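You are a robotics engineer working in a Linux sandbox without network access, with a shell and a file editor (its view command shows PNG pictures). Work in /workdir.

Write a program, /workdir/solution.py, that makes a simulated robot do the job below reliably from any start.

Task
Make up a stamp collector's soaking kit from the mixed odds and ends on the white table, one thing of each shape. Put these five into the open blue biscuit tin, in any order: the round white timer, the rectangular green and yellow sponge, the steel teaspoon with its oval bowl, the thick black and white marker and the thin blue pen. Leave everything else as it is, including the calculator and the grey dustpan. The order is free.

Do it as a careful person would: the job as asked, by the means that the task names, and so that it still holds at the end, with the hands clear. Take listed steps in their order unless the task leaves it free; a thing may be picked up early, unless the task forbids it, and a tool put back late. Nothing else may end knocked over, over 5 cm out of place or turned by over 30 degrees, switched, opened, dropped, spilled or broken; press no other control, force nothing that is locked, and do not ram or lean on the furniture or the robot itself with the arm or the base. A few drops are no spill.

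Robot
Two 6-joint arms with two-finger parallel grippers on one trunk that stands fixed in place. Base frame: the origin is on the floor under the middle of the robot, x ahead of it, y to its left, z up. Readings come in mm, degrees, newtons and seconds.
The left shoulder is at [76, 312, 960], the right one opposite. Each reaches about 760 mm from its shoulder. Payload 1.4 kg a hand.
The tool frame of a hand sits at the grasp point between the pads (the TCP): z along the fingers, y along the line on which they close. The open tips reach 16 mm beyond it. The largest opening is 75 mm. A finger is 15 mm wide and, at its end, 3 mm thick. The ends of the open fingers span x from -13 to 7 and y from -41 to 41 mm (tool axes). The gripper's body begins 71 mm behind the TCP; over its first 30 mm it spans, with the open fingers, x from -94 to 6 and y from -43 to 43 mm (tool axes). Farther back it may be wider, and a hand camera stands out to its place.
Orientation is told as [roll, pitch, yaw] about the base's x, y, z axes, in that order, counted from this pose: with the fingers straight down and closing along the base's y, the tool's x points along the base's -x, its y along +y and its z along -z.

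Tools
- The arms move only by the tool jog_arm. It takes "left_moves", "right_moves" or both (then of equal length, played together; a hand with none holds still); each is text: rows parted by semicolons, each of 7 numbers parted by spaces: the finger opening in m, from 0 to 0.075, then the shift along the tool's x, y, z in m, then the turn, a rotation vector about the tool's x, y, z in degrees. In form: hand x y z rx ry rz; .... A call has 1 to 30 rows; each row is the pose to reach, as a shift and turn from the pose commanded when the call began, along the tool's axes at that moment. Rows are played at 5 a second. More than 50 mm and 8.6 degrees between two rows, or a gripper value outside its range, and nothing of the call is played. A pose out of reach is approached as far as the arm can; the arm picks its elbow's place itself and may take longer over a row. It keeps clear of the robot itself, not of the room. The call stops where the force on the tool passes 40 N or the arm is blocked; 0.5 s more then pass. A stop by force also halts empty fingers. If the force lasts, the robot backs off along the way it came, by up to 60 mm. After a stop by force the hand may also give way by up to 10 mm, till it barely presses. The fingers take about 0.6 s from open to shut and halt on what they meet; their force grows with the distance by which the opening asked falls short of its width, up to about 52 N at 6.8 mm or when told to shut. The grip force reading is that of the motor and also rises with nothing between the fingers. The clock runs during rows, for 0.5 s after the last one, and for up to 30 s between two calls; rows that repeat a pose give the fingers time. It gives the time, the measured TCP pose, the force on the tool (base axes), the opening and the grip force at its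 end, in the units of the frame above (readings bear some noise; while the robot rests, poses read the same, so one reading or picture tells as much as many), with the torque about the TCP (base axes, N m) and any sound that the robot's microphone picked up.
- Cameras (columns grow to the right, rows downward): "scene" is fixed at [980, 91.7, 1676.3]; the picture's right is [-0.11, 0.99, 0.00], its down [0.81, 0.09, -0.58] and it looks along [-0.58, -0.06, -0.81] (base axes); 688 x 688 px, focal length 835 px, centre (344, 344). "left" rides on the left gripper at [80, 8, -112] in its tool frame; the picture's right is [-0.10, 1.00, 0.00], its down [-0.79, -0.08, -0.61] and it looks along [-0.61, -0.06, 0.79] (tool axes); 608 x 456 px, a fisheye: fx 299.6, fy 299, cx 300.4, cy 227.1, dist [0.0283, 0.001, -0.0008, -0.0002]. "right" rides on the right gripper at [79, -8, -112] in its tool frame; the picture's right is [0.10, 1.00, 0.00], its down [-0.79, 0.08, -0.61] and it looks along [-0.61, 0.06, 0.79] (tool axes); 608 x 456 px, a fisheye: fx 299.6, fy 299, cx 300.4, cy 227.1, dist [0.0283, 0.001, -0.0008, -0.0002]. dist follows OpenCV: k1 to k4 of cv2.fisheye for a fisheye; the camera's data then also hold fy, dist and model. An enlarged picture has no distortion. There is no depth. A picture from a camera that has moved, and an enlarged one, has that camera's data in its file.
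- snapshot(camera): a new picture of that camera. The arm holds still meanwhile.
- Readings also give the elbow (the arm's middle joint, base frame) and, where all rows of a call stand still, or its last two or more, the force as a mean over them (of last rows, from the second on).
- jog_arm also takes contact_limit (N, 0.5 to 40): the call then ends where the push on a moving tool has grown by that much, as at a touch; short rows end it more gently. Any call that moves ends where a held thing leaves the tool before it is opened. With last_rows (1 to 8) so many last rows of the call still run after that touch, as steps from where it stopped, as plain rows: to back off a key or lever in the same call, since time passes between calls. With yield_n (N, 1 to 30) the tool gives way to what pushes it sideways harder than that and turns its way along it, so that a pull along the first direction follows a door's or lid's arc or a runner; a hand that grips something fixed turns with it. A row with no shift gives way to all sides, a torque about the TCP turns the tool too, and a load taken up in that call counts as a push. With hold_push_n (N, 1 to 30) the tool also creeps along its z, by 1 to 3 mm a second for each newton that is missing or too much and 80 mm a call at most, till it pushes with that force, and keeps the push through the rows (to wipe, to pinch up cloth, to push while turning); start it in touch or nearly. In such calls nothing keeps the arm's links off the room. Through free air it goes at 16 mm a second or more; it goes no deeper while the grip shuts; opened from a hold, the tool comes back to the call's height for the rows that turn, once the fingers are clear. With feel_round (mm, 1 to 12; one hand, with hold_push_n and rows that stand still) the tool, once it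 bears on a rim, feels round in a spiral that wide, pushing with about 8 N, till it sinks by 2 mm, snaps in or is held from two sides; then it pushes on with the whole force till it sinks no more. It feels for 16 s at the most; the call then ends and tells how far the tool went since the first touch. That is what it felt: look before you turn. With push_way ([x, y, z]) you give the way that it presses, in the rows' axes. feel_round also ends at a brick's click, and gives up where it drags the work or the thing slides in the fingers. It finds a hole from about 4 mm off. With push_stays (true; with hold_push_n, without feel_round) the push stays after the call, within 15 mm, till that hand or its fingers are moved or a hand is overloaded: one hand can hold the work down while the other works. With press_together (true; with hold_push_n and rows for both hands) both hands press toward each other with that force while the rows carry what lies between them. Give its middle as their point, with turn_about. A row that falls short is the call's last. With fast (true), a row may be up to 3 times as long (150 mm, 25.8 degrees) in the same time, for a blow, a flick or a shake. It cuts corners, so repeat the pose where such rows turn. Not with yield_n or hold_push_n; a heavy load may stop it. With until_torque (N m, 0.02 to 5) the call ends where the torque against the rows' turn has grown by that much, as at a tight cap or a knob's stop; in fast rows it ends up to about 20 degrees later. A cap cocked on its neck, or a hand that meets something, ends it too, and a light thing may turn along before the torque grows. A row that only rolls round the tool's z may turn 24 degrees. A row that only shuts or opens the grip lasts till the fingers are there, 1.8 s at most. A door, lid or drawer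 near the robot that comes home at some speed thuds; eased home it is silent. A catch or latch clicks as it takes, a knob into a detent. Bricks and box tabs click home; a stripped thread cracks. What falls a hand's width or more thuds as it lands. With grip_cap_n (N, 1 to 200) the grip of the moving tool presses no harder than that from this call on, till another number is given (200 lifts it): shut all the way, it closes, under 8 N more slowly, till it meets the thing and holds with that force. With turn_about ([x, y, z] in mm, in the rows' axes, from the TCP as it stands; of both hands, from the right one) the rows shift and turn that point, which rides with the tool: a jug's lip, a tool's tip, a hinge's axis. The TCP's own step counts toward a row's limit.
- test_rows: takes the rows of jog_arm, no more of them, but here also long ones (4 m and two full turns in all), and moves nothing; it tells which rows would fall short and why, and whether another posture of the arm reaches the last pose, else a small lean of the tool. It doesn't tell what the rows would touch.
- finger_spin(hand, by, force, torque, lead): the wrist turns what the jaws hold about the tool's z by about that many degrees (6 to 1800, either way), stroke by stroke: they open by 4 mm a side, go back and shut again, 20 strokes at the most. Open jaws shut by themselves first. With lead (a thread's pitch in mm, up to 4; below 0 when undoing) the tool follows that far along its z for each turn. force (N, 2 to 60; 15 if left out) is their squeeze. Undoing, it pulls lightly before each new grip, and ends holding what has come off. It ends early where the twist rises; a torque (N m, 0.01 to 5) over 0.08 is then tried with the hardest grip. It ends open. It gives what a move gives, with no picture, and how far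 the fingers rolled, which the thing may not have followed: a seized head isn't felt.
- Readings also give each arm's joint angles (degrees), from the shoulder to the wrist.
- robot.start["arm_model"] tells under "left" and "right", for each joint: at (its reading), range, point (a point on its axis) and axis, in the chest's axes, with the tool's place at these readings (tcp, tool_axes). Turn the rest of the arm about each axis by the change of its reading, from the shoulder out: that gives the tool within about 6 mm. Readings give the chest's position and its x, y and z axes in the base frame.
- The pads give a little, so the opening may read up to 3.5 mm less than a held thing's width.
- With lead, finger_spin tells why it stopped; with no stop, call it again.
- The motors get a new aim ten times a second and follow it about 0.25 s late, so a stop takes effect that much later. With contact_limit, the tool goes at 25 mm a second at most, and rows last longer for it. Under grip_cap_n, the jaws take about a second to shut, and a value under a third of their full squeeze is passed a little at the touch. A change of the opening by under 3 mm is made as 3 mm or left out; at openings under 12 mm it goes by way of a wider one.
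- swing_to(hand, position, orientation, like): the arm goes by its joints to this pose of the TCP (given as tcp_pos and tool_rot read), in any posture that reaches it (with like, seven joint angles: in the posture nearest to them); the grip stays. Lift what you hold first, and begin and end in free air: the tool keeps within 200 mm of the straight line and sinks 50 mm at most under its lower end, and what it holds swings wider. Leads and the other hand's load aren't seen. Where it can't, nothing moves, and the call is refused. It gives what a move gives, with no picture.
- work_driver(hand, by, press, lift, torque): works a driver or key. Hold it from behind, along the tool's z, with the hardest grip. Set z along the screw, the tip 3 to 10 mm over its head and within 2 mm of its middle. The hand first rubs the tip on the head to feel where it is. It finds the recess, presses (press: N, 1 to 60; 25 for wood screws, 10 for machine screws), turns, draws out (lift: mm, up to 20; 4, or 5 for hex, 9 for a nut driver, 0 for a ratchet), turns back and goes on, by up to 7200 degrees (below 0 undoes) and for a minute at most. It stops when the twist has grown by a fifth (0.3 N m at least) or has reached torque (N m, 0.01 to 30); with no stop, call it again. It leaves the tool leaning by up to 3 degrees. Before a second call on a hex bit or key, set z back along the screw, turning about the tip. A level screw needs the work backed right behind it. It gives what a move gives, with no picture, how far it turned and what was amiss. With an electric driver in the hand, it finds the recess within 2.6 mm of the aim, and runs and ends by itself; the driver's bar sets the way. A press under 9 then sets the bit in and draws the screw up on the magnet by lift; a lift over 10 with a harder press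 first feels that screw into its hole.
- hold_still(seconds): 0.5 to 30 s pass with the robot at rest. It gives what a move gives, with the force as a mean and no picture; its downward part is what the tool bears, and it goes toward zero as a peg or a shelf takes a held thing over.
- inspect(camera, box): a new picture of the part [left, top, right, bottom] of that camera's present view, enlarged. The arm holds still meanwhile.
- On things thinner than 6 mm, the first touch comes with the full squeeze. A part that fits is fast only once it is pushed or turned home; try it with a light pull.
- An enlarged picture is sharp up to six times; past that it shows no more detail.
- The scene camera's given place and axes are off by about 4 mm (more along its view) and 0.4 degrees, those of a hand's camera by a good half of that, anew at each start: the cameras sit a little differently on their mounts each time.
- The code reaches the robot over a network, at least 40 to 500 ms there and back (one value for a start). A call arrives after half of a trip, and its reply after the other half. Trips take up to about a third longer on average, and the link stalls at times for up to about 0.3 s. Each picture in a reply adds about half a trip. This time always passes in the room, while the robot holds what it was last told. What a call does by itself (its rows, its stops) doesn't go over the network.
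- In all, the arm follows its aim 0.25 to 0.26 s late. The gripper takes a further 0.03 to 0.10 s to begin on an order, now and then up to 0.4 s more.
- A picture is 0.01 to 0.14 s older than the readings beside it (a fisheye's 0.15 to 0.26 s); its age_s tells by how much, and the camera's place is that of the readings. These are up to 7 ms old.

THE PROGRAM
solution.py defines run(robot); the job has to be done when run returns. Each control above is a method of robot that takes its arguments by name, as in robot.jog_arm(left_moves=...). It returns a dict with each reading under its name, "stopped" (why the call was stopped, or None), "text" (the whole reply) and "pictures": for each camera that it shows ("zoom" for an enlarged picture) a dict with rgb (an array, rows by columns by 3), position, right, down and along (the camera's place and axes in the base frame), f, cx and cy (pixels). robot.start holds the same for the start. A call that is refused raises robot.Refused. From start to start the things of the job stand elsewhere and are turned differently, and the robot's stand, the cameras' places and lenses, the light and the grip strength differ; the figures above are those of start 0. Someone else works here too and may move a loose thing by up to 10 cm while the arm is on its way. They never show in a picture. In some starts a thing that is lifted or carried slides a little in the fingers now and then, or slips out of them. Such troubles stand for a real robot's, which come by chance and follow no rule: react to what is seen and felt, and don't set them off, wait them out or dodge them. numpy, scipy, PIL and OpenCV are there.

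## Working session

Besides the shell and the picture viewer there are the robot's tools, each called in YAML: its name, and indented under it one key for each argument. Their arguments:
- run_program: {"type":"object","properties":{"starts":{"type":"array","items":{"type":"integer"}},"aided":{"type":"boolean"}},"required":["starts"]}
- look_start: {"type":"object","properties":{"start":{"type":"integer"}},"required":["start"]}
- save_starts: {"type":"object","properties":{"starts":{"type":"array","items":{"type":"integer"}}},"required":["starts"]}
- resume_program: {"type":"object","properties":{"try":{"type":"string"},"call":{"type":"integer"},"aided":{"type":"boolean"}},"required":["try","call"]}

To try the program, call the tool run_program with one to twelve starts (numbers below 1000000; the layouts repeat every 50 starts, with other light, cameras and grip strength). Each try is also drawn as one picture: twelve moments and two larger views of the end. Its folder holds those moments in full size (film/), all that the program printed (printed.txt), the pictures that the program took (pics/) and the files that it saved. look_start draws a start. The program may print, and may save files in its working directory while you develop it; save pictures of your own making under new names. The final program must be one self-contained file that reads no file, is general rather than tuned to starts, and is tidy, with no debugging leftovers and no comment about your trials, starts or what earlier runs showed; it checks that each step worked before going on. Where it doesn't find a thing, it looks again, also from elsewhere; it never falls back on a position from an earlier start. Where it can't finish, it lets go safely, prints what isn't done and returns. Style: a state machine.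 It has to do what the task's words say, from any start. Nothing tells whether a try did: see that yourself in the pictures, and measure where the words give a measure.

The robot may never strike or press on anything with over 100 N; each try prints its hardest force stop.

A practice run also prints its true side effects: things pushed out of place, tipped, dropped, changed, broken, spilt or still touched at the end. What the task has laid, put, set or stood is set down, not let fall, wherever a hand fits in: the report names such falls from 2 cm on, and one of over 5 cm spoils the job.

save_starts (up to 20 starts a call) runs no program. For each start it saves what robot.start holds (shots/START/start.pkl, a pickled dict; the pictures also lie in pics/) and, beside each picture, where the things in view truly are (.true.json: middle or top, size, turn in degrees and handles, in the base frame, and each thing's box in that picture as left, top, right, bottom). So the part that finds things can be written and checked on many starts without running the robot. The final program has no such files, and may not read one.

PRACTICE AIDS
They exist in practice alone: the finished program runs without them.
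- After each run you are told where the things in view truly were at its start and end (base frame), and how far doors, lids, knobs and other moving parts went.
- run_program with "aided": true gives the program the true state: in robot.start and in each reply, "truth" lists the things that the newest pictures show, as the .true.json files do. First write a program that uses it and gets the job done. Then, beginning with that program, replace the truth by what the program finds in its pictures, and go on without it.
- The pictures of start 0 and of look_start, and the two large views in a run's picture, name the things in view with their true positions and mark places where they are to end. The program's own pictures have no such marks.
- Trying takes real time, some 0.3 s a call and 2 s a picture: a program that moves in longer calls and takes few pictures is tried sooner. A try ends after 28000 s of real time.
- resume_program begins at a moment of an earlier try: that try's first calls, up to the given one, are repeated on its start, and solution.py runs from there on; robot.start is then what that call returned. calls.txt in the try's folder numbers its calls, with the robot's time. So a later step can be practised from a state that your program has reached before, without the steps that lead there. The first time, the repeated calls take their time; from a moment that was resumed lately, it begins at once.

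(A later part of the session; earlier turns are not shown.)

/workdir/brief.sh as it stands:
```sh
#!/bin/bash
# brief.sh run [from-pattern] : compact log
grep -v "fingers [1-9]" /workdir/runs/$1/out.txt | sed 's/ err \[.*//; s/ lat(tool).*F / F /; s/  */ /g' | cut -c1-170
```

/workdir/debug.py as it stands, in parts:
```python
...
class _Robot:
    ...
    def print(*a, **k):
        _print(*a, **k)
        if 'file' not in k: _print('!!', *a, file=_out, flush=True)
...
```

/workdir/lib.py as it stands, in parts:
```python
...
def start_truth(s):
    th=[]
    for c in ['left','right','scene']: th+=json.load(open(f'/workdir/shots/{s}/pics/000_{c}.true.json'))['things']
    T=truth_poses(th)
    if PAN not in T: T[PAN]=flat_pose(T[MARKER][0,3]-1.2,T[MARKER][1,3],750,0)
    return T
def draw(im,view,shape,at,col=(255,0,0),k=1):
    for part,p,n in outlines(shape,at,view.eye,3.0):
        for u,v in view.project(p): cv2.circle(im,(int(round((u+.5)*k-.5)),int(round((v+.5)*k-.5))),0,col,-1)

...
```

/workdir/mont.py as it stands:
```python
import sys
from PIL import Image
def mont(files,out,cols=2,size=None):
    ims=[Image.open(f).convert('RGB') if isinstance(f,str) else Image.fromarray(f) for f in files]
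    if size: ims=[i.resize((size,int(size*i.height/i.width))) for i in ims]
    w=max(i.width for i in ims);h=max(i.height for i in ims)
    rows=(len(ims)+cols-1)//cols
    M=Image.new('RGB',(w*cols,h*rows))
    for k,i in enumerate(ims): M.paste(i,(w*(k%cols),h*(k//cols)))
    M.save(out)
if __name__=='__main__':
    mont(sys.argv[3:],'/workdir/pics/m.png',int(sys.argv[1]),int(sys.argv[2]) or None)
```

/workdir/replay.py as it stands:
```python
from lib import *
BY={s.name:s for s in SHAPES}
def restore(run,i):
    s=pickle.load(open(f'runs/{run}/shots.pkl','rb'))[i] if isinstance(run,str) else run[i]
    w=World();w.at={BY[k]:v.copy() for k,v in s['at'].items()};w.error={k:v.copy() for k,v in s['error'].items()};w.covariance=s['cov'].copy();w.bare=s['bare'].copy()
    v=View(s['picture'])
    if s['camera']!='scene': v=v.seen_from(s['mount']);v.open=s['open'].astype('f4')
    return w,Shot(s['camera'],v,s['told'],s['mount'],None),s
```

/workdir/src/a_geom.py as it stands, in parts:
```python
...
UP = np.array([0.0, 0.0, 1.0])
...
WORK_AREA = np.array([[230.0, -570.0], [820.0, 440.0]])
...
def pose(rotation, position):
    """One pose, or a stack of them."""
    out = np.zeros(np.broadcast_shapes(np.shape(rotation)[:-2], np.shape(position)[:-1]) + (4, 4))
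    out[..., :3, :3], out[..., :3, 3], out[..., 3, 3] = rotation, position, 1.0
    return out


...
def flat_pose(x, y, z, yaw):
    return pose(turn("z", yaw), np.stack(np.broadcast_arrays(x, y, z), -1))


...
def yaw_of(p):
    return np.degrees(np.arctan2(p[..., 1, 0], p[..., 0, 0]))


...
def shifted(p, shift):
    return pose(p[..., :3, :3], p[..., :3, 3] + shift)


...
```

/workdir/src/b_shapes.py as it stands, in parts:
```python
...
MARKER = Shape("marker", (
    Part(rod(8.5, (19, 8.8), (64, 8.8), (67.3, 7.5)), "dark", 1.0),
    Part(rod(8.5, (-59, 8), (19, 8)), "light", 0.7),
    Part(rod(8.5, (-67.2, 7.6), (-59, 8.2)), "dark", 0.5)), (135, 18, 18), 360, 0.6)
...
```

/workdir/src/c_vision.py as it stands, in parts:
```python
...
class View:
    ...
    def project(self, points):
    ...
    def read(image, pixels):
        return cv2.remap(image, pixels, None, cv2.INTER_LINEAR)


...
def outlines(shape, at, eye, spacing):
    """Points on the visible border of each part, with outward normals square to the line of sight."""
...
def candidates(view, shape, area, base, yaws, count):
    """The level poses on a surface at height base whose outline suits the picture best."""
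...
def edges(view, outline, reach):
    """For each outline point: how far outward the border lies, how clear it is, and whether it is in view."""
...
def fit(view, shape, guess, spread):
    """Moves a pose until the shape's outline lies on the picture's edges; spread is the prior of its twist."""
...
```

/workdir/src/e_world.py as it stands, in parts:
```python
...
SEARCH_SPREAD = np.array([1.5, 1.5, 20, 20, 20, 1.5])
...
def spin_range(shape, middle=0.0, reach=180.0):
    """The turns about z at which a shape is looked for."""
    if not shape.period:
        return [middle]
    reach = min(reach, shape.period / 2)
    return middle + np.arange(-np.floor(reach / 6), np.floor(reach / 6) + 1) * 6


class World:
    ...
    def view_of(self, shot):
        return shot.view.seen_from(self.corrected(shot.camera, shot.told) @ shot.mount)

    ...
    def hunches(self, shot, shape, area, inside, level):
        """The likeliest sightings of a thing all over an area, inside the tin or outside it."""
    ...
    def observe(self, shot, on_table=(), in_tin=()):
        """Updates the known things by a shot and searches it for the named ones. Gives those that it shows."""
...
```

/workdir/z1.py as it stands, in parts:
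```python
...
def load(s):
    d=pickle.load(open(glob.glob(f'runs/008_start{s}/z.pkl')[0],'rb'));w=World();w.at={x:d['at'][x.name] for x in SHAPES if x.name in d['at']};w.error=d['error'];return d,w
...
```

View /workdir/pics/m.png

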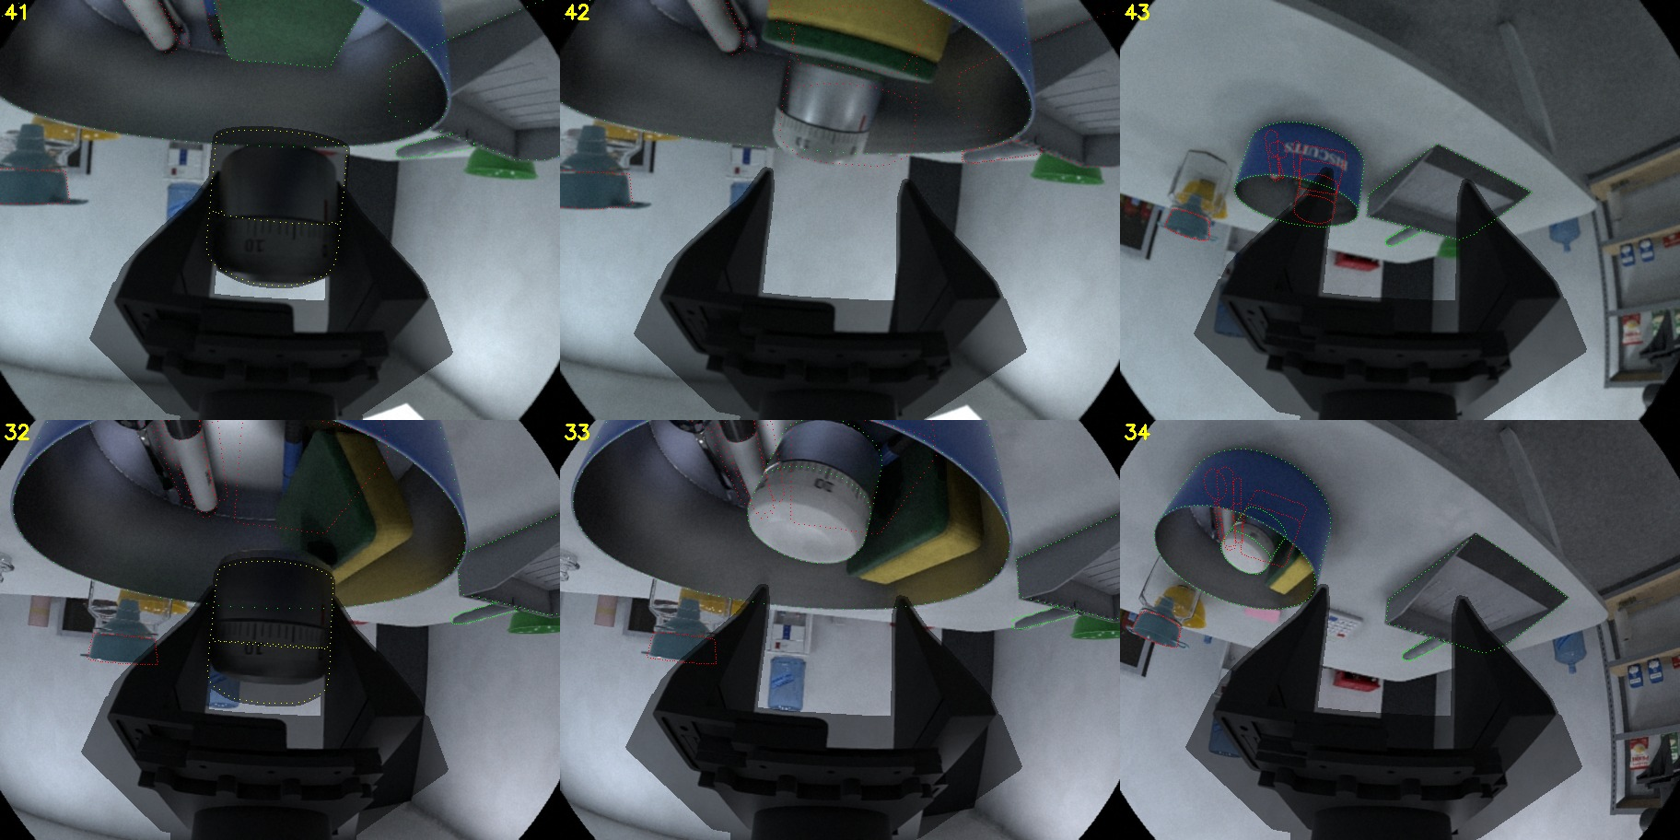

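```bash
cd /workdir && sed -n 56,76p runs/010_start11/out.txt | cut -c1-230; sed -n 76,92p runs/010_start7/out.txt | cut -c1-230; grep -c . runs/010_start11/out.txt
```

```text
[80] APPROACH sponge
   look#14 right +spon0.97/1.0 +time0.85/0.8 +mark0.80/0.8 +dust0.58/0.7 err [-2.4 -3.   1.2  2.8 -0.3 -2.4]
[83] GRIP sponge
   lower 13/16 17/14 7/7 5/4 0/4 4/4 -> left -0.1 lat(tool) [-0.1  0.1  0. ] rot [ 0.3 -0.1 -0.1] F [5.4, 3.5, 1.1]
   look#15 right +spon0.80/0.9 +time0.68/0.5 +mark0.52/0.7 +dust0.79/0.7 err [-2.5 -2.8  1.6  3.8  1.7 -3.1]
   fingers 0.0 -> 41.0 force 6.9 moved [ 2.8 -0.6 -1.7]
   held [-2.5 -1.7  2.   1.4 -0.5  6.2] match 0.68 shown 0.80 n 3 gap 40.9
   look#16 right +mark0.73/0.8 +dust0.69/0.7 err [-2.2 -2.8  1.4  3.2  2.7 -3.9]
[94] CARRY sponge
   held [ 0.   0.   2.2 -0.8  0.4  0.9] match 0.69 shown 0.81 n 3 gap 40.9
   look#17 right +bisc0.93/0.4 +time0.94/0.5 +mark0.82/1.0 +pen0.98/0.8 +dust0.75/0.8 +teas0.51/0.8 err [-2.  -2.3  1.7  1.1  0.9  2.2]
   place cost 1.4 fall 7 [ 2. 26.  0.] xyz [ 525. -225.  791.] post [26. -2. -5.] slack 115
[98] SET_DOWN sponge
   lower 6/16 19/16 13/16 17/16 17/16 12/12 7/7 5/5 4/4 4/2 -> left -1.8 lat(tool) [ 1.6 -0.2 -0.8] rot [-0.4  0.4 -0. ] F [-4.6, 0.4, 1.1]
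   fingers 73 -> 72.9 force 0.1 moved [-0.9  0.4 -0.9]
   fingers 75.0 -> 72.9 force 0.1 moved [0.1 0.  0.1]
   look#18 right +bisc0.70/0.6 -spon0.40/1.0 +mark0.81/1.0 +pen0.91/0.9 +dust0.73/0.8 +teas0.56/0.7 err [-1.9 -2.3  1.6  1.7 -0.1  2.2]
[114] CHOOSE sponge
   grip marker left cost 0.5 RELAY xyz [562. 119. 771.] post [  7.  -8. -68.] slack 23 bank 4
[115] APPROACH marker
   look#19 left +time0.93/1.0 +mark0.95/1.0 +dust0.85/0.8 err [-0.8  1.8  0.1 -0.9  3.2 -7.7]
   look#19 right +bisc0.61/0.4 +spon0.66/0.9 +time0.93/1.0 +mark0.59/0.9 +dust0.64/0.4 err [-0.6 -2.6 -0.5 -1.1  2.3  5. ]
   fingers 0.0 -> 41.3 force 6.6 moved [ 0.3 -0.5 -1.3]
   held [ 0.5 -2.4  0.1  1.5  0.2  8.2] match 0.55 shown 0.84 n 3 gap 37.0
   look#20 right +bisc0.83/0.5 +time0.96/1.0 +mark0.58/0.9 +dust0.65/0.6 err [-0.7 -2.7 -0.5 -0.8  2.5  3.9]
[124] CARRY sponge
   held [ 0.1  0.5  0.   0.5  0.1 -1.1] match 0.55 shown 0.84 n 3 gap 37.0
   look#21 right +bisc0.70/0.5 +time0.87/1.0 +mark0.78/1.0 +pen0.74/0.8 +dust0.50/0.7 -teas0.28/0.9 err [-0.9 -2.2 -0.7 -3.4 -0.   4.5]
   place cost 1.3 fall 5 [-2. 30.  0.] xyz [ 638. -128.  789.] post [39.  7. -5.] slack 30
[128] SET_DOWN sponge
   lower 9/16 18/16 3/16 19/16 15/16 12/10 4/5 3/4 5/4 -> left 0.5 lat(tool) [ 0.5  0.2 -0.3] rot [ 0.   0.2 -0. ] F [-0.4, 0.6, 1.8]
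   fingers 73 -> 72.9 force 0.1 moved [ 0.3  0.4 -2.8]
   fingers 75.0 -> 72.9 force 0.2 moved [-0.2 -0.5 -1. ]
   look#22 right +bisc0.79/0.6 +spon0.98/0.5 +time0.92/0.9 +mark0.79/1.0 +pen0.58/0.8 +dust0.51/0.6 -teas0.40/0.8 err [-0.9 -2.5 -0.7 -2.  -0.6  5.2]
[142] CHOOSE sponge
   grip marker left cost 3.7 RELAY xyz [649. 104. 773.] post [ 28.  -7. -72.] slack 16 bank 24
[143] APPROACH marker
   look#23 left +bisc0.53/0.3 +time1.00/0.7 +mark0.91/0.8 +dust0.80/0.6 err [-1.3  1.3  1.6 -1.1  0.2 -6.5]
138
```

```bash
cd /workdir && python3 mont.py 3 560 runs/010_start11/look0{17,18,27}.jpg runs/010_start7/look0{21,22,32}.jpg
```

```text
(no output)
```

View /workdir/pics/m.png

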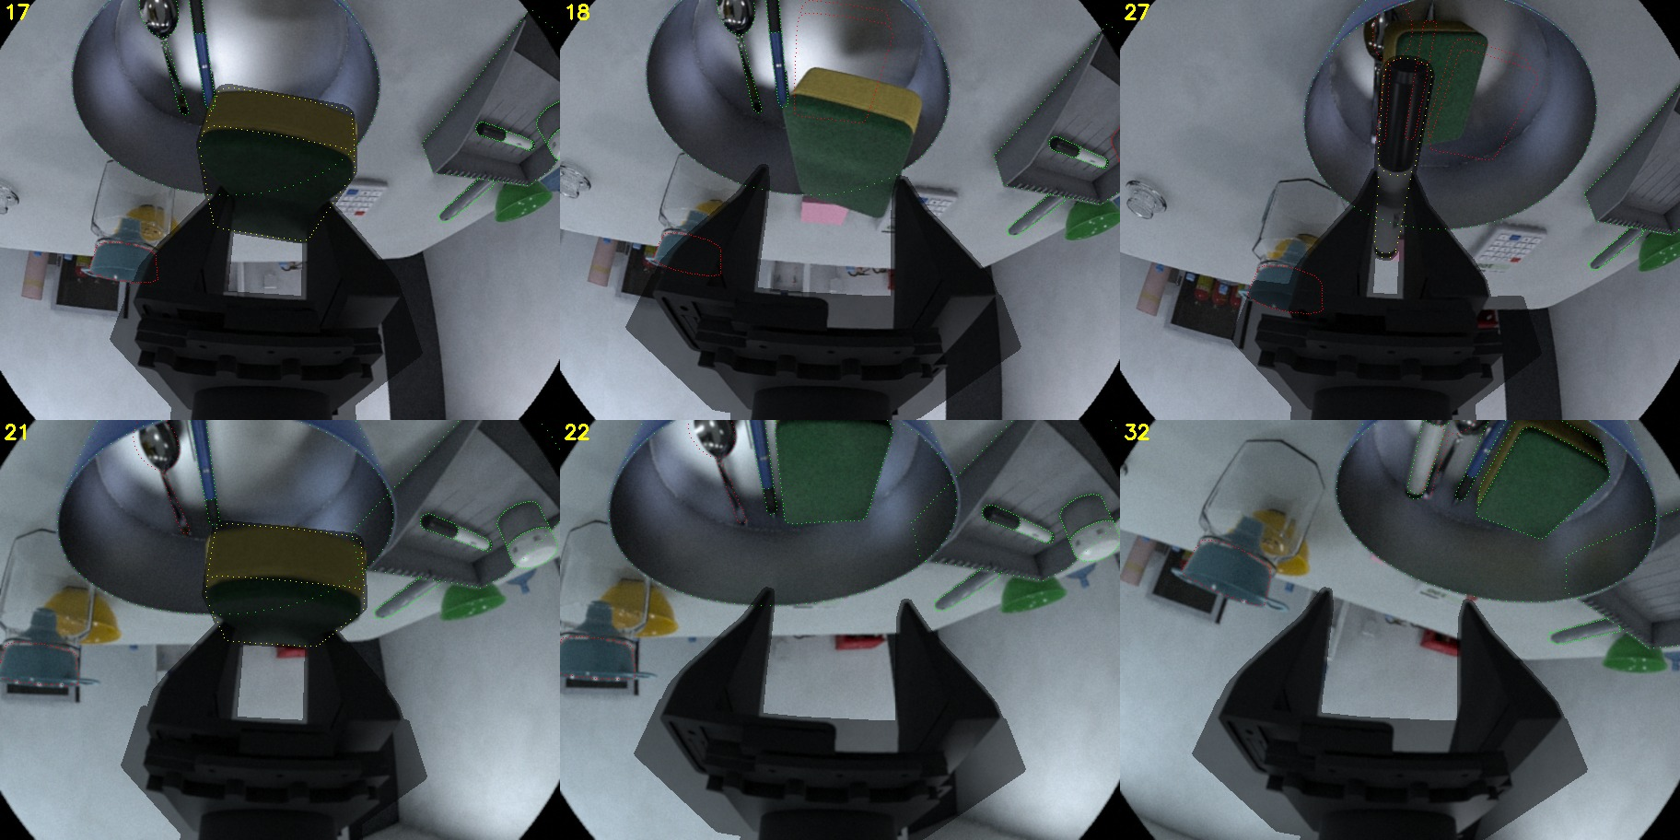

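```bash
cd /workdir && for r in runs/009_* runs/010_* runs/007_*; do echo "== $r"; awk '/SET_DOWN sponge/{f=1} f&&/lower/{sub(/.*-> left/,"left");l=$0} f&&/look#/{print l; print; f=0}' $r/out.txt | sed 's/ err \[.*//' | awk '/look#/{for(i=1;i<=NF;i++) if($i~/spon/||$i~/look#/) printf "%s ",$i; print ""; next}{printf "%s  ", $0}'; grep -A3 "GRIP sponge" $r/out.txt | grep "lower\|fingers" | sed 's/.*-> left/   GRIP left/' | cut -c1-110 | paste - - | sed 's/  */ /g'; done
```

```text
== runs/009_start1
left -4.3 lat(tool) [-0.3  2.   0.3] rot [-0.4 -0.   0.3] F [-0.2, 0.1, 1.7]  look#18 +spon0.96/1.0 
left 1.6 lat(tool) [-0.7  0.5  0.5] rot [-0.  -0.3 -0.1] F [3.5, 1.6, 1.0]  look#23 +spon1.00/0.5 
 GRIP left -0.8 lat(tool) [ 0.6 2.3 -0.1] rot [-0.5 0.2 -0.1] F [11.5, -0.1, 7.8]	 fingers 0.0 -> 44.3 force 6.9 moved [-0.1 0.3 -0.5]
 GRIP left -2.3 lat(tool) [ 1.8 2.3 -1.2] rot [-0.4 0.5 -0.1] F [-6.1, -3.8, 3.0]	 fingers 0.0 -> 44.5 force 7.4 moved [1. 0.8 0.9]
== runs/009_start2
left -5.5 lat(tool) [-0.3 -0.1  0.1] rot [ 0.2 -0.1 -0.1] F [-2.6, 3.9, 4.1]  look#18 +spon1.00/0.9 
left -2.2 lat(tool) [ 0.9 -0.6 -0.4] rot [0.1 0.  0.2] F [6.3, 2.6, 1.1]  look#23 +spon0.98/0.6 
 GRIP left 0.3 lat(tool) [ 0.4 0.3 -0.1] rot [ 0.1 0. -0.1] F [-0.9, -0.4, 1.7]	 fingers 0.0 -> 46.7 force 6.3 moved [-0.8 0.3 -1.1]
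 GRIP left -0.4 lat(tool) [ 1. -1.1 -0.4] rot [ 0.1 0.1 -0.2] F [-0.5, -0.9, 2.6]	 fingers 0.0 -> 43.7 force 5.6 moved [-0.5 0.1 -0.8]
== runs/009_start3
left -6.2 lat(tool) [ 0.2 -0.6 -0.1] rot [0.2 0.  0. ] F [-1.9, 1.1, 2.0]  look#19 +spon1.00/1.0 
left 0.6 lat(tool) [ 1.1  1.4 -0.5] rot [ 0.1  0.2 -0. ] F [-2.1, -1.4, 0.4]  look#24 +spon1.00/0.5 
 GRIP left 0.6 lat(tool) [-0.4 -1.6 -0. ] rot [0.1 0.1 0. ] F [-4.5, 1.6, 2.2]	 fingers 0.0 -> 44.5 force 6.8 moved [0.4 0.1 0.1]
 GRIP left -0.1 lat(tool) [ 0.5 -0.3 -0.3] rot [0. 0.2 0.1] F [-1.5, -1.9, 1.7]	 fingers 0.0 -> 42.2 force 7.1 moved [1.1 1.1 0.4]
== runs/009_start6
left -6.0 lat(tool) [-0.4  0.7  0.1] rot [ 0.   0.2 -0.1] F [-8.2, 7.9, 3.0]  look#17 +spon1.00/1.0 
left -4.9 lat(tool) [-1.6  0.5  0.8] rot [ 0.  -0.7  0.1] F [2.5, 1.2, 4.3]  look#22 +spon1.00/0.5 
 GRIP left 0.5 lat(tool) [-0.7 0. 0.2] rot [-0.2 -0.3 -0.3] F [2.5, -1.9, 1.5]	 fingers 0.0 -> 46.5 force 6.1 moved [-1.2 0.6 -1. ]
 GRIP left -0.5 lat(tool) [-0.7 -0.2 0.4] rot [0.1 0. 0. ] F [-2.2, -1.5, 3.1]	 fingers 0.0 -> 42.0 force 6.5 moved [1.1 0.7 0.1]
== runs/010_start11
left -1.8 lat(tool) [ 1.6 -0.2 -0.8] rot [-0.4  0.4 -0. ] F [-4.6, 0.4, 1.1]  look#18 -spon0.40/1.0 
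 GRIP left -0.1 lat(tool) [-0.1 0.1 0. ] rot [ 0.3 -0.1 -0.1] F [5.4, 3.5, 1.1]	 fingers 0.0 -> 41.0 force 6.9 moved [ 2.8 -0.6 -1.7]
== runs/010_start18
left -6.1 lat(tool) [-0.1  0.4  0. ] rot [-0.1  0.  -0.1] F [-6.3, -2.5, 2.6]  look#19 +spon1.00/0.9 
 GRIP left -2.3 lat(tool) [ 0.7 1.1 -0.2] rot [-0.2 0.1 0.1] F [-8.9, -9.5, 0.4]	 fingers 0.0 -> 44.4 force 7.0 moved [1.7 2.1 0.2]
== runs/010_start20
left 1.5 lat(tool) [-1.2 -1.1  0.8] rot [ 0.1 -0.5 -0. ] F [1.8, -0.9, 4.4]  look#17 +spon0.71/1.0 
left -1.3 lat(tool) [-0.4  0.8  0.3] rot [0.  0.2 0.2] F [-5.0, -1.0, 0.4]  look#22 +spon0.94/0.4 
 GRIP left -5.5 lat(tool) [-0.1 -2.5 -0.4] rot [ 0.2 0.1 -0.4] F [-4.5, 0.3, 0.4]	 fingers 0.0 -> 37.0 force 7.6 moved [ 1.2 -2.6 2.3]
 GRIP left 0.2 lat(tool) [ 0.7 -0.5 -0.7] rot [ 0.3 0.2 -0.2] F [-0.4, -0.8, 1.9]	
== runs/010_start5
left 0.3 lat(tool) [-1.4  0.2  0.8] rot [-0.  -0.6 -0. ] F [2.5, -1.7, 2.9]  look#17 +spon0.90/1.0 
left -0.8 lat(tool) [ 0.3  0.2 -0.3] rot [ 0.  -0.1  0.1] F [3.8, 0.5, 1.3]  look#22 +spon0.64/0.3 
 GRIP left 0.1 lat(tool) [-0.6 -1.7 0.2] rot [ 0.2 0. -0.1] F [9.1, -1.5, -0.6]	 fingers 0.0 -> 40.5 force 6.8 moved [ 2.1 0.1 -0.8]
 GRIP left -0.4 lat(tool) [ 0.1 -0.1 -0.1] rot [-0.2 0. 0. ] F [-3.2, -3.3, 0.7]	
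== runs/010_start7
left -0.2 lat(tool) [-1.9 -1.3  1.3] rot [ 0.2 -0.4 -0.2] F [-1.6, 1.1, 2.2]  look#17 +spon0.78/1.0 
left 0.5 lat(tool) [ 0.5  0.2 -0.3] rot [ 0.   0.2 -0. ] F [-0.4, 0.6, 1.8]  look#22 +spon0.98/0.5 
 GRIP left -0.0 lat(tool) [-0.1 -1.5 -0.1] rot [ 0.3 -0. -0.2] F [6.2, -1.5, 0.7]	 fingers 0.0 -> 42.7 force 6.3 moved [ 0.3 -0. -1.8]
 GRIP left 0.5 lat(tool) [-0.8 1.1 0.6] rot [-0.3 -0.6 0.1] F [-1.1, 0.1, 2.8]	 fingers 0.0 -> 41.3 force 6.6 moved [ 0.3 -0.5 -1.3]
== runs/010_start9
left -6.1 lat(tool) [-0.3  0.1  0.2] rot [-0.2 -0.2 -0.2] F [-4.1, 4.7, 3.0]  look#17 -spon0.25/0.9 
left 0.2 lat(tool) [ 0.4  0.3 -0.4] rot [ 0.  -0.2  0.1] F [1.8, 0.1, 1.8]  look#57 +spon0.80/0.9 
 GRIP left 3.3 lat(tool) [ 0.5 -4.5 -1.1] rot [ 1.1 -0.3 -1.2] F [-11.6, 1.8, 5.8]	 fingers 0.0 -> 26.6 force 7.9 moved [ 3.2 -3.1 1.7]
 GRIP left -1.5 lat(tool) [ 0.5 -1. -0.5] rot [ 0.2 0.1 -0.3] F [-4.3, -6.1, 3.1]	
== runs/007_start0
left -6.7 lat(tool) [-0.4  0.9  0.1] rot [-0.2 -0.2  0.1] F [-2.1, 2.1, 3.4]  look#21 +spon1.00/0.9 
left -0.0 lat(tool) [ 1.5  0.6 -1. ] rot [0.  0.4 0.2] F [-2.6, -1.4, 1.6]  look#25 +spon1.00/0.5 
 GRIP left 2.2 lat(tool) [-0.3 -0.5 0.3] rot [ 0.1 -0.1 0. ] F [-7.1, -6.7, 0.6]	 fingers 0.0 -> 35.5 force 8.7 moved [2.7 2.3 1.3]
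!! grip, sponge: the fingers stand at 34 mm, so they don't hold it	 GRIP left -0.5 lat(tool) [ 0.3 -0.1 -0.1] rot [0.1 0.1 0. ] F [-0.5, 1.2, 1.7]
 fingers 0.0 -> 40.3 force 9.2 moved [-1. -0. -0.8]	 GRIP left 0.1 lat(tool) [-0.2 0.2 0.1] rot [ 0.2 -0.1 -0.2] F [-0.3, -0.7, 1.5]
 fingers 0.0 -> 36.9 force 8.5 moved [1. 0.9 0.5]	
```

```bash
cd /workdir && cat > /tmp/t.py <<'E'
import sys; sys.path.insert(0,'/workdir')
from replay import *
T=start_truth(9)
print({k.name:(v[:3,3].round(),round(yaw_of(v))) for k,v in T.items()})
S=pickle.load(open('runs/010_start9/shots.pkl','rb'))
for i in (3,12,13,14,15,16,17,21,25,29):
    s=S[i];print(i,s['camera'],{k[:4]:(tuple(v[:3,3].round().astype(int)),round(yaw_of(v))) for k,v in s['at'].items() if k in('dustpan','timer','marker','sponge')}, s['error']['left'])
E
python3 /tmp/t.py | sed 's/np.int64//g; s/array//g'; python3 mont.py 2 760 runs/010_start9/look0{13,14}.jpg
```

```text
{'timer': (([608., 230., 754.]), -90), 'biscuit tin': (([ 668., -100.,  750.]), 0), 'sponge': (([591., 125., 754.]), 90), 'marker': (([669., 170., 753.]), -90), 'teaspoon': (([519., -69., 750.]), 99), 'pen': (([ 525., -355.,  750.]), 115), 'dustpan': (([668., 170., 750.]), 0)}
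3 right {'spon': (((586), (121), (750)), -90), 'time': (((604), (226), (750)), -11), 'mark': (((666), (167), (750)), -91), 'dust': (((669), (166), (750)), -1)} [-1.2 -3.3  1.6  0.6  0.6  0.1]
12 right {'spon': (((590), (118), (752)), -90), 'time': (((607), (223), (751)), -12), 'mark': (((668), (164), (751)), -90), 'dust': (((668), (163), (747)), 0)} [-1.7 -3.1  1.8  0.5  0.5 -0. ]
13 left {'spon': (((591), (117), (752)), -90), 'time': (((609), (222), (751)), -14), 'mark': (((670), (162), (751)), -90), 'dust': (((670), (161), (747)), 0)} [-1.7 -3.3  1.7  0.6  0.1  0.1]
14 left {'spon': (((592), (119), (752)), -90), 'time': (((610), (224), (751)), -13), 'mark': (((670), (164), (751)), -90), 'dust': (((670), (163), (747)), 0)} [-1.9 -6.   1.   4.9 -6.2 15.1]
15 left {'time': (((610), (224), (751)), -13), 'mark': (((670), (164), (751)), -90), 'dust': (((670), (163), (747)), 0)} [-1.6 -5.9  1.3  4.7 -6.3 15.4]
16 left {'time': (((610), (224), (751)), -13), 'mark': (((670), (164), (751)), -90), 'dust': (((670), (163), (747)), 0)} [-1.6 -5.9  1.3  4.7 -6.3 15.4]
17 left {'time': (((610), (222), (751)), -16), 'mark': (((671), (163), (751)), -90), 'dust': (((671), (161), (747)), 0), 'spon': (((464), (-40), (750)), 12)} [ -1.8  -4.1   0.4   2.2 -16.8   0.4]
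21 right {'time': (((613), (221), (751)), -23), 'mark': (((673), (161), (751)), -90), 'dust': (((673), (161), (747)), 1)} [ -2.   -4.3  -0.5   0.8 -19.6   1.7]
25 left {'time': (((613), (221), (751)), -22), 'mark': (((673), (162), (752)), -91), 'dust': (((674), (161), (747)), 1)} [ -2.5  -3.4   0.6  -1.2 -16.2   6.9]
29 left {'time': (((616), (222), (751)), -21), 'mark': (((676), (163), (752)), -91), 'dust': (((677), (162), (747)), 1)} [-2.5 -3.5  0.4 -1.2 -5.2  8.1]
```

View /workdir/pics/m.png

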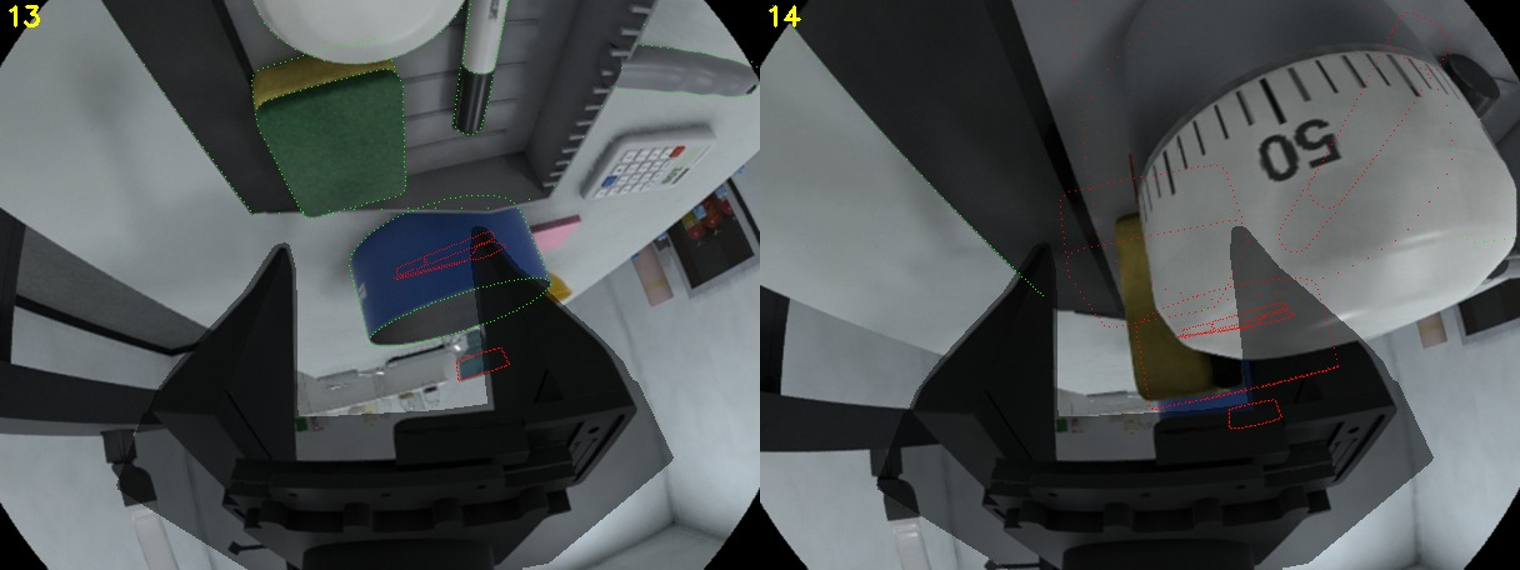

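```bash
cd /workdir && for s in 5 20; do echo == $s; ./brief.sh 010_start$s | sed -n '/grip marker/,$p' | grep -v "lower\|held\|RECOVER\|CHOOSE" | head -22 | cut -c1-140; done
```

```text
== 5
 grip marker left cost 3.3 RELAY xyz [643. 110. 773.] post [ 28. -7. -72.] slack 19 bank 24
[136] APPROACH marker
 look#23 left -bisc0.48/0.5 +time1.00/0.9 -mark0.15/1.0 +dust0.79/0.6
!! approach, marker: not where it was
 look#24 left +bisc0.64/0.7 +spon0.87/0.3 +time1.00/0.8 +dust0.84/0.7 -mark0.19/1.0
[146] SEARCH marker
 look#25 scene +bisc0.80/1.0 +spon0.95/1.0 +time0.98/1.0 +dust0.61/1.0 -teas0.26/0.8 -mark0.72/1.0
 look#26 right +bisc0.96/0.7 +dust0.78/0.9 -mark0.66/0.8
 reloc marker [677. 165. 753.] was None 0.63/1.0 zoom
 look#27 right +bisc0.90/0.9 +spon0.89/0.4 +time0.96/1.0 +dust0.67/0.6 +mark0.63/1.0
!! choose, marker: no way to grip it and to lay it down
 reloc marker [676. 164. 753.] was None 0.71/1.0 zoom
 look#28 right +bisc0.90/0.9 +spon0.91/0.4 +time0.95/1.0 +dust0.67/0.6 +mark0.73/1.0
!! choose, marker: no way to grip it and to lay it down
 reloc marker [677. 165. 753.] was None 0.61/1.0 zoom
 look#29 right +bisc0.90/0.9 +spon0.89/0.4 +time0.94/1.0 +dust0.68/0.6 +mark0.61/1.0
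!! choose, marker: no way to grip it and to lay it down
 reloc marker [675. 163. 754.] was None 0.80/1.0 zoom
 look#30 right +bisc0.91/0.9 +spon0.88/0.4 +time0.94/1.0 +dust0.67/0.6 +mark0.80/1.0
 grip timer left cost 0.0 RELAY xyz [584. 184. 776.] post [22. 0. 0.] slack 40 bank 0
[171] APPROACH timer
 look#31 left +bisc0.72/0.9 +time0.94/1.0 -mark0.46/0.8 +dust0.75/0.8
== 20
 grip marker left cost 4.4 RELAY xyz [676. 149. 774.] post [ 31. -9. -77.] slack 17 bank 28
[144] APPROACH marker
 look#23 left -bisc0.48/0.5 +time0.93/1.0 -mark0.23/1.0 +dust0.84/0.6
!! approach, marker: not where it was
 reloc marker [706. 180. 756.] was None 0.78/0.8 zoom
 look#24 left +bisc0.72/0.7 +spon0.90/0.3 +time1.00/0.8 +dust0.87/0.7 +mark0.78/0.8
!! choose, marker: no way to grip it and to lay it down
 reloc marker [706. 181. 755.] was None 0.78/0.8 zoom
 look#25 left +bisc0.70/0.7 +spon0.90/0.3 +time1.00/0.8 +dust0.89/0.7 +mark0.78/0.8
!! choose, marker: no way to grip it and to lay it down
 reloc marker [706. 181. 755.] was None 0.77/0.8 zoom
 look#26 left +bisc0.69/0.7 +spon0.88/0.3 +time1.00/0.8 +dust0.88/0.7 +mark0.77/0.8
!! choose, marker: no way to grip it and to lay it down
 reloc marker [706. 181. 755.] was None 0.80/0.8 zoom
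 look#27 left +bisc0.70/0.7 +spon0.89/0.3 +time1.00/0.8 +dust0.88/0.7 +mark0.80/0.8
 grip timer left cost 0.2 RELAY xyz [617. 222. 776.] post [28. 0. -0.] slack 39 bank 0
[169] APPROACH timer
 look#28 left +bisc0.78/0.9 +time0.87/1.0 +mark0.68/0.5 +dust0.75/0.8
[171] GRIP timer
 look#29 left +bisc0.78/0.6 +time0.80/0.8 +dust0.91/0.5
 fingers 0.0 -> 61.0 force 23.5 moved [ 1.2 -0.7 -0.1]
 look#30 left +bisc0.80/0.9 +dust0.98/0.5
```

```bash
cd /workdir && python3 mont.py 3 560 runs/010_start5/look0{23,24,27}.jpg runs/010_start20/look0{23,24,28}.jpg
```

```text
(no output)
```

View /workdir/pics/m.png

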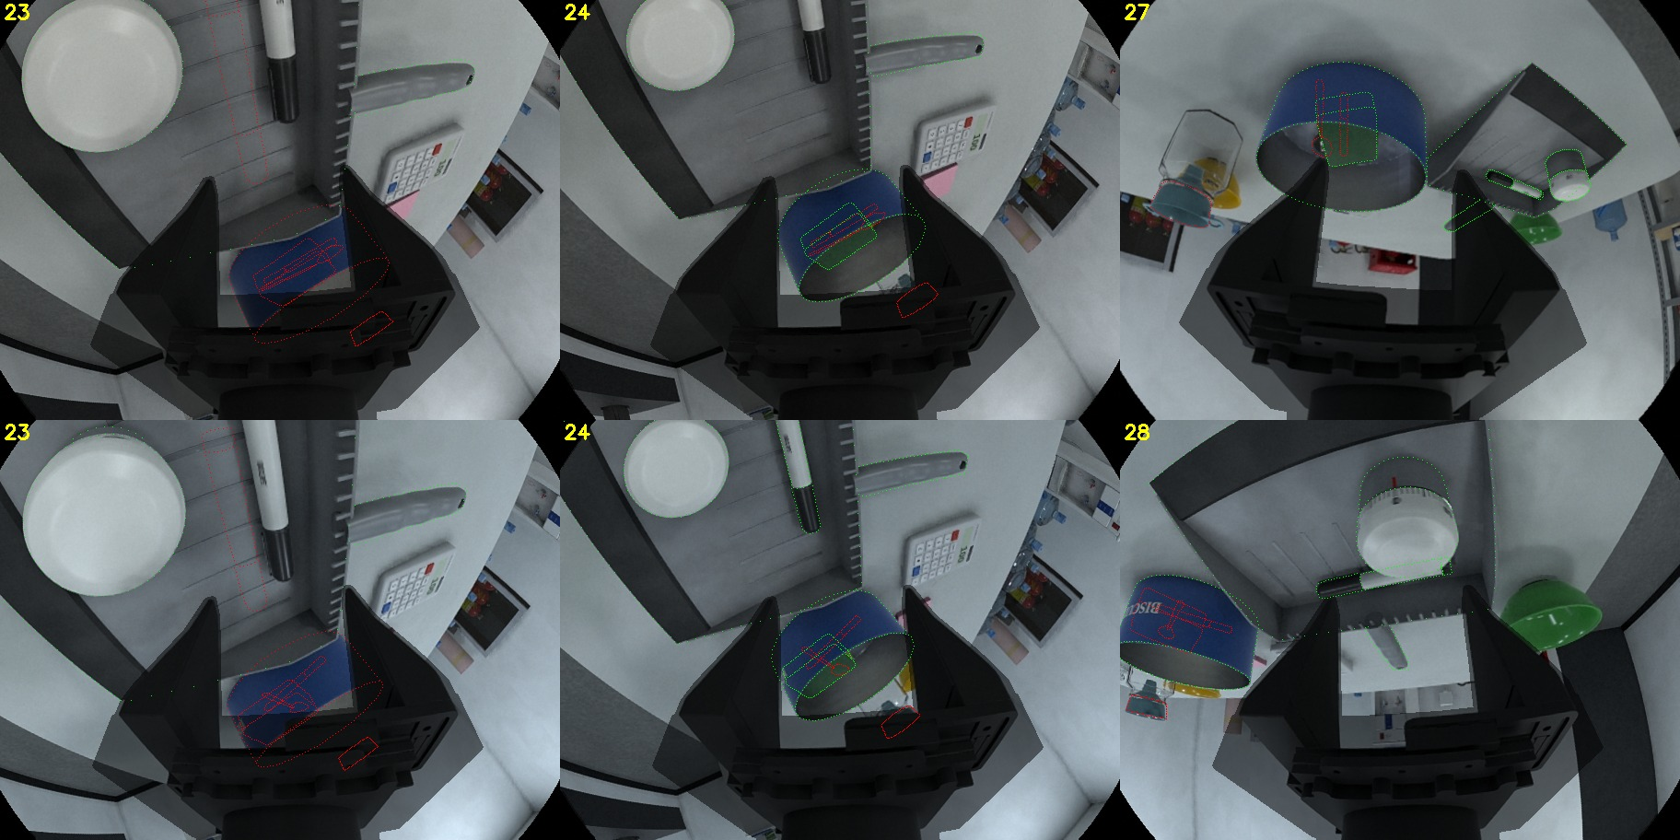

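```bash
cd /workdir && cat > /tmp/t.py <<'E'
import sys; sys.path.insert(0,'/workdir')
from replay import *
for run,i,p in (('010_start5',23,(677,165)),('010_start5',24,(677,165)),('010_start20',23,(706,181))):
    w,sh,s=restore(run,i)
    w.at.pop(MARKER,None)
    w.observe(sh)
    v=w.view_of(sh)
    print(run,i,'eye',v.eye)
    for at in candidates(v,MARKER,WORK_AREA,750,spin_range(MARKER),12):
        g=fit(v,MARKER,fit(v,MARKER,shifted(at,3.5*UP),SEARCH_SPREAD).pose,SEARCH_SPREAD)
        print('  cand',at[:2,3].round(),round(yaw_of(at)),'->',g.pose[:3,3].round(),round(yaw_of(g.pose)),'%.2f/%.2f'%(g.match,g.shown))
    for y in (-90,90):
        g=fit(v,MARKER,flat_pose(*p,753.5,y),SEARCH_SPREAD);print('  direct',g.pose[:3,3].round(),round(yaw_of(g.pose)),'%.2f/%.2f'%(g.match,g.shown))
    print('  hunch',[(h.pose[:3,3].round(),round(h.match,2)) for h in w.hunches(sh,MARKER,WORK_AREA,False,.3)])
E
python3 /tmp/t.py
```

```text
010_start5 23 eye [609.7 214.3 908.3]
  cand [500.  79.] 54 -> [503.  83. 753.] 58 0.08/1.00
  cand [496.  37.] 60 -> [504.  45. 754.] 59 0.13/0.86
  cand [ 264. -229.] 60 -> [ 271. -242.  753.] 71 0.10/0.98
  cand [ 264. -131.] 60 -> [ 272. -139.  753.] 72 0.15/1.00
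  cand [ 264. -195.] 60 -> [ 273. -203.  753.] 69 0.14/1.00
  cand [264. -81.] 60 -> [273. -86. 753.] 71 0.14/1.00
  cand [ 264. -117.] 60 -> [ 272. -124.  753.] 70 0.14/1.00
  cand [ 264. -151.] 60 -> [ 272. -162.  753.] 69 0.13/1.00
  cand [ 272. -234.] 72 -> [ 274. -228.  753.] 71 0.11/1.00
  cand [731.  25.] 90 -> [724.  25. 753.] 90 0.31/0.83
  cand [ 278. -278.] 84 -> [ 280. -276.  753.] 83 0.14/0.74
  cand [ 272. -294.] 78 -> [ 280. -291.  753.] 81 0.11/0.69
  direct [677. 170. 754.] -90 0.45/0.52
  direct [677. 170. 754.] 89 0.55/0.53
  hunch []
010_start5 24 eye [605.7 216.2 971. ]
  cand [721.  47.] -90 -> [719.  49. 753.] -93 0.36/1.00
  cand [480.  41.] -18 -> [480.  36. 753.] -18 0.13/1.00
  cand [721.  35.] -90 -> [719.  37. 753.] -92 0.38/1.00
  cand [492.  63.] -48 -> [492.  64. 754.] -48 0.08/1.00
  cand [522.  79.] -78 -> [522.  79. 754.] -78 0.16/1.00
  cand [539.  73.] 96 -> [533.  73. 754.] 89 0.13/1.00
  cand [695.  85.] 114 -> [694.  89. 754.] 116 0.15/1.00
  cand [727.  63.] 90 -> [717.  64. 754.] 92 0.38/1.00
  cand [739. -29.] 150 -> [739. -32. 753.] 165 0.14/0.95
  cand [727.  77.] 90 -> [718.  80. 754.] 92 0.35/1.00
  cand [745. 101.] 174 -> [738. 106. 754.] 176 0.28/1.00
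  cand [683. 163.] -96 -> [679. 171. 754.] -91 0.60/0.48
  direct [679. 171. 754.] -91 0.60/0.48
  direct [679. 171. 754.] 90 0.47/0.49
  hunch []
010_start20 23 eye [639.3 260.8 903.5]
  cand [ 308. -185.] 66 -> [ 312. -192.  753.] 64 0.15/1.00
  cand [ 308. -159.] 66 -> [ 318. -167.  753.] 73 0.15/1.00
  cand [ 310. -123.] 66 -> [ 319. -132.  753.] 75 0.16/1.00
  cand [310. -85.] 66 -> [319. -90. 753.] 74 0.13/1.00
  cand [310. -51.] 66 -> [320. -56. 753.] 74 0.14/1.00
  cand [ 308. -141.] 66 -> [ 318. -143.  753.] 73 0.14/1.00
  cand [310. -17.] 66 -> [320. -26. 753.] 74 0.14/1.00
  cand [318.   9.] 60 -> [321.  10. 753.] 73 0.11/0.75
  cand [ 322. -234.] 78 -> [ 334. -218.  753.] 83 0.19/0.87
  cand [ 318. -223.] 66 -> [ 327. -220.  753.] 76 0.12/1.00
  cand [733. 167.] -54 -> [729. 177. 753.] -58 0.25/0.90
  cand [ 334. -135.] 96 -> [ 336. -131.  753.] 96 0.27/1.00
  direct [706. 181. 754.] -89 0.64/0.75
  direct [706. 179. 754.] 93 0.29/0.81
  hunch []
```

```bash
cd /workdir && cat > /tmp/t.py <<'E'
import sys; sys.path.insert(0,'/workdir')
from replay import *
ims=[]
for run,i,p in (('010_start5',23,(677,170)),('010_start5',24,(679,171)),('010_start20',23,(706,181))):
    w,sh,s=restore(run,i)
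    w.at.pop(MARKER,None)
    w.observe(sh)
    v=w.view_of(sh)
    g=fit(v,MARKER,flat_pose(*p,753.5,-90),SEARCH_SPREAD)
    L=np.log((v.rgb+.06)/1.06).mean(2)
    print(run,i,g.match,g.shown)
    for o in outlines(MARKER,g.pose,v.eye,3.0):
        gap,st,seen=edges(v,o,2.5)
        li=v.read(L,v.project(o.points-2*o.normals)[None])[0];lo=v.read(L,v.project(o.points+2*o.normals)[None])[0]
        if seen.any():
            print('  ',o.part.cue,'n',seen.sum(),'st',(st[seen][::3]*10).astype(int),'gap',gap[seen][::3]);print('      in',li[seen][::3],'out',lo[seen][::3])
    im=cv2.resize(v.picture['rgb'],None,fx=3,fy=3,interpolation=cv2.INTER_CUBIC);draw(im,v,MARKER,g.pose,(255,0,0),3);ims.append(im[:560,700:1150])
import mont;mont.mont(ims,'pics/m.png',3)
E
python3 /tmp/t.py
```

```text
010_start5 23 0.4508208434807813 0.5193798449612403
   light n 31 st [9 9 7 7 8 8 8 9 9 9 9] gap [0.2 0.1 0.  0.2 0.2 0.3 0.5 0.2 0.4 0.5 0.8]
      in [ 0.  -0.1 -0.3 -0.3 -0.3 -0.3 -0.3  0.  -0.  -0.   0. ] out [-1.3 -1.2 -1.1 -1.2 -1.  -1.  -1.1 -1.2 -1.2 -1.2 -1.2]
   dark n 36 st [ 4 10 10  5  2  2  2  2  1  0  0  1] gap [ 0.3 -0.4  0.1 -0.   0.2  0.2 -0.7  0.2  2.8  0.3  0.6  0.7]
      in [-1.2 -1.5 -1.3 -1.3 -1.3 -1.4 -1.8 -1.3 -1.5 -1.5 -1.5 -1.4] out [-1.  -0.6 -0.6 -1.  -1.1 -1.1 -1.1 -1.2 -1.3 -1.2 -1.2 -1.2]
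010_start5 24 0.6024425001561796 0.4796747967479675
   light n 22 st [9 9 8 8 8 9 9 9] gap [ 0.1  0.2 -0.   0.3  0.4  0.2  0.5  0.5]
      in [-0.  -0.  -0.3 -0.2 -0.3 -0.   0.  -0. ] out [-1.2 -1.2 -1.2 -1.  -1.  -1.1 -1.2 -1.2]
   dark n 37 st [4 9 9 6 2 5 5 1 2 1 2 3 3] gap [ 0.4 -0.4  0.2  0.4  0.4  0.7  0.5  0.7  0.5  0.6  0.7  1.1  0.8]
      in [-1.3 -1.5 -1.3 -1.2 -1.3 -1.3 -1.6 -0.6 -1.5 -1.5 -1.4 -1.5 -1.2] out [-1.  -0.7 -0.7 -0.9 -1.1 -1.  -1.  -1.1 -1.2 -1.2 -1.2 -1.1 -1.1]
010_start20 23 0.635788825006638 0.7459016393442623
   light n 60 st [9 9 6 6 6 7 7 6 7 7 8 9 9 9 9 9 9 9 9 9] gap [ 0.4  0.1 -0.1 -0.2  0.   0.   0.3  0.2  0.4  0.5  0.5 -0.   0.1  0.2  0.4  0.5  0.6  0.6  0.7  0.9]
      in [-0.  -0.1 -0.4 -0.4 -0.4 -0.3 -0.3 -0.3 -0.3 -0.3 -0.3  0.  -0.  -0.  -0.  -0.  -0.  -0.  -0.  -0.1] out [-1.3 -1.4 -1.1 -1.1 -1.1 -1.1 -1.3 -1.1 -1.  -1.1 -1.3 -1.  -1.1 -1.1 -1.1 -1.2 -1.2 -1.2 -1.3 -1.2]
   dark n 31 st [ 9 10  9  8  4  4  0  0  1  1  4] gap [-2.5 -0.3  0.6  0.4  0.2  0.6  0.5  0.3  3.5  0.5 -2.3]
      in [-0.8 -1.5 -1.3 -1.5 -1.5 -1.5 -1.3 -1.5 -1.5 -1.3 -0.8] out [-1.  -0.4 -0.6 -0.8 -1.1 -1.  -1.2 -1.2 -1.2 -1.2 -1.1]
```

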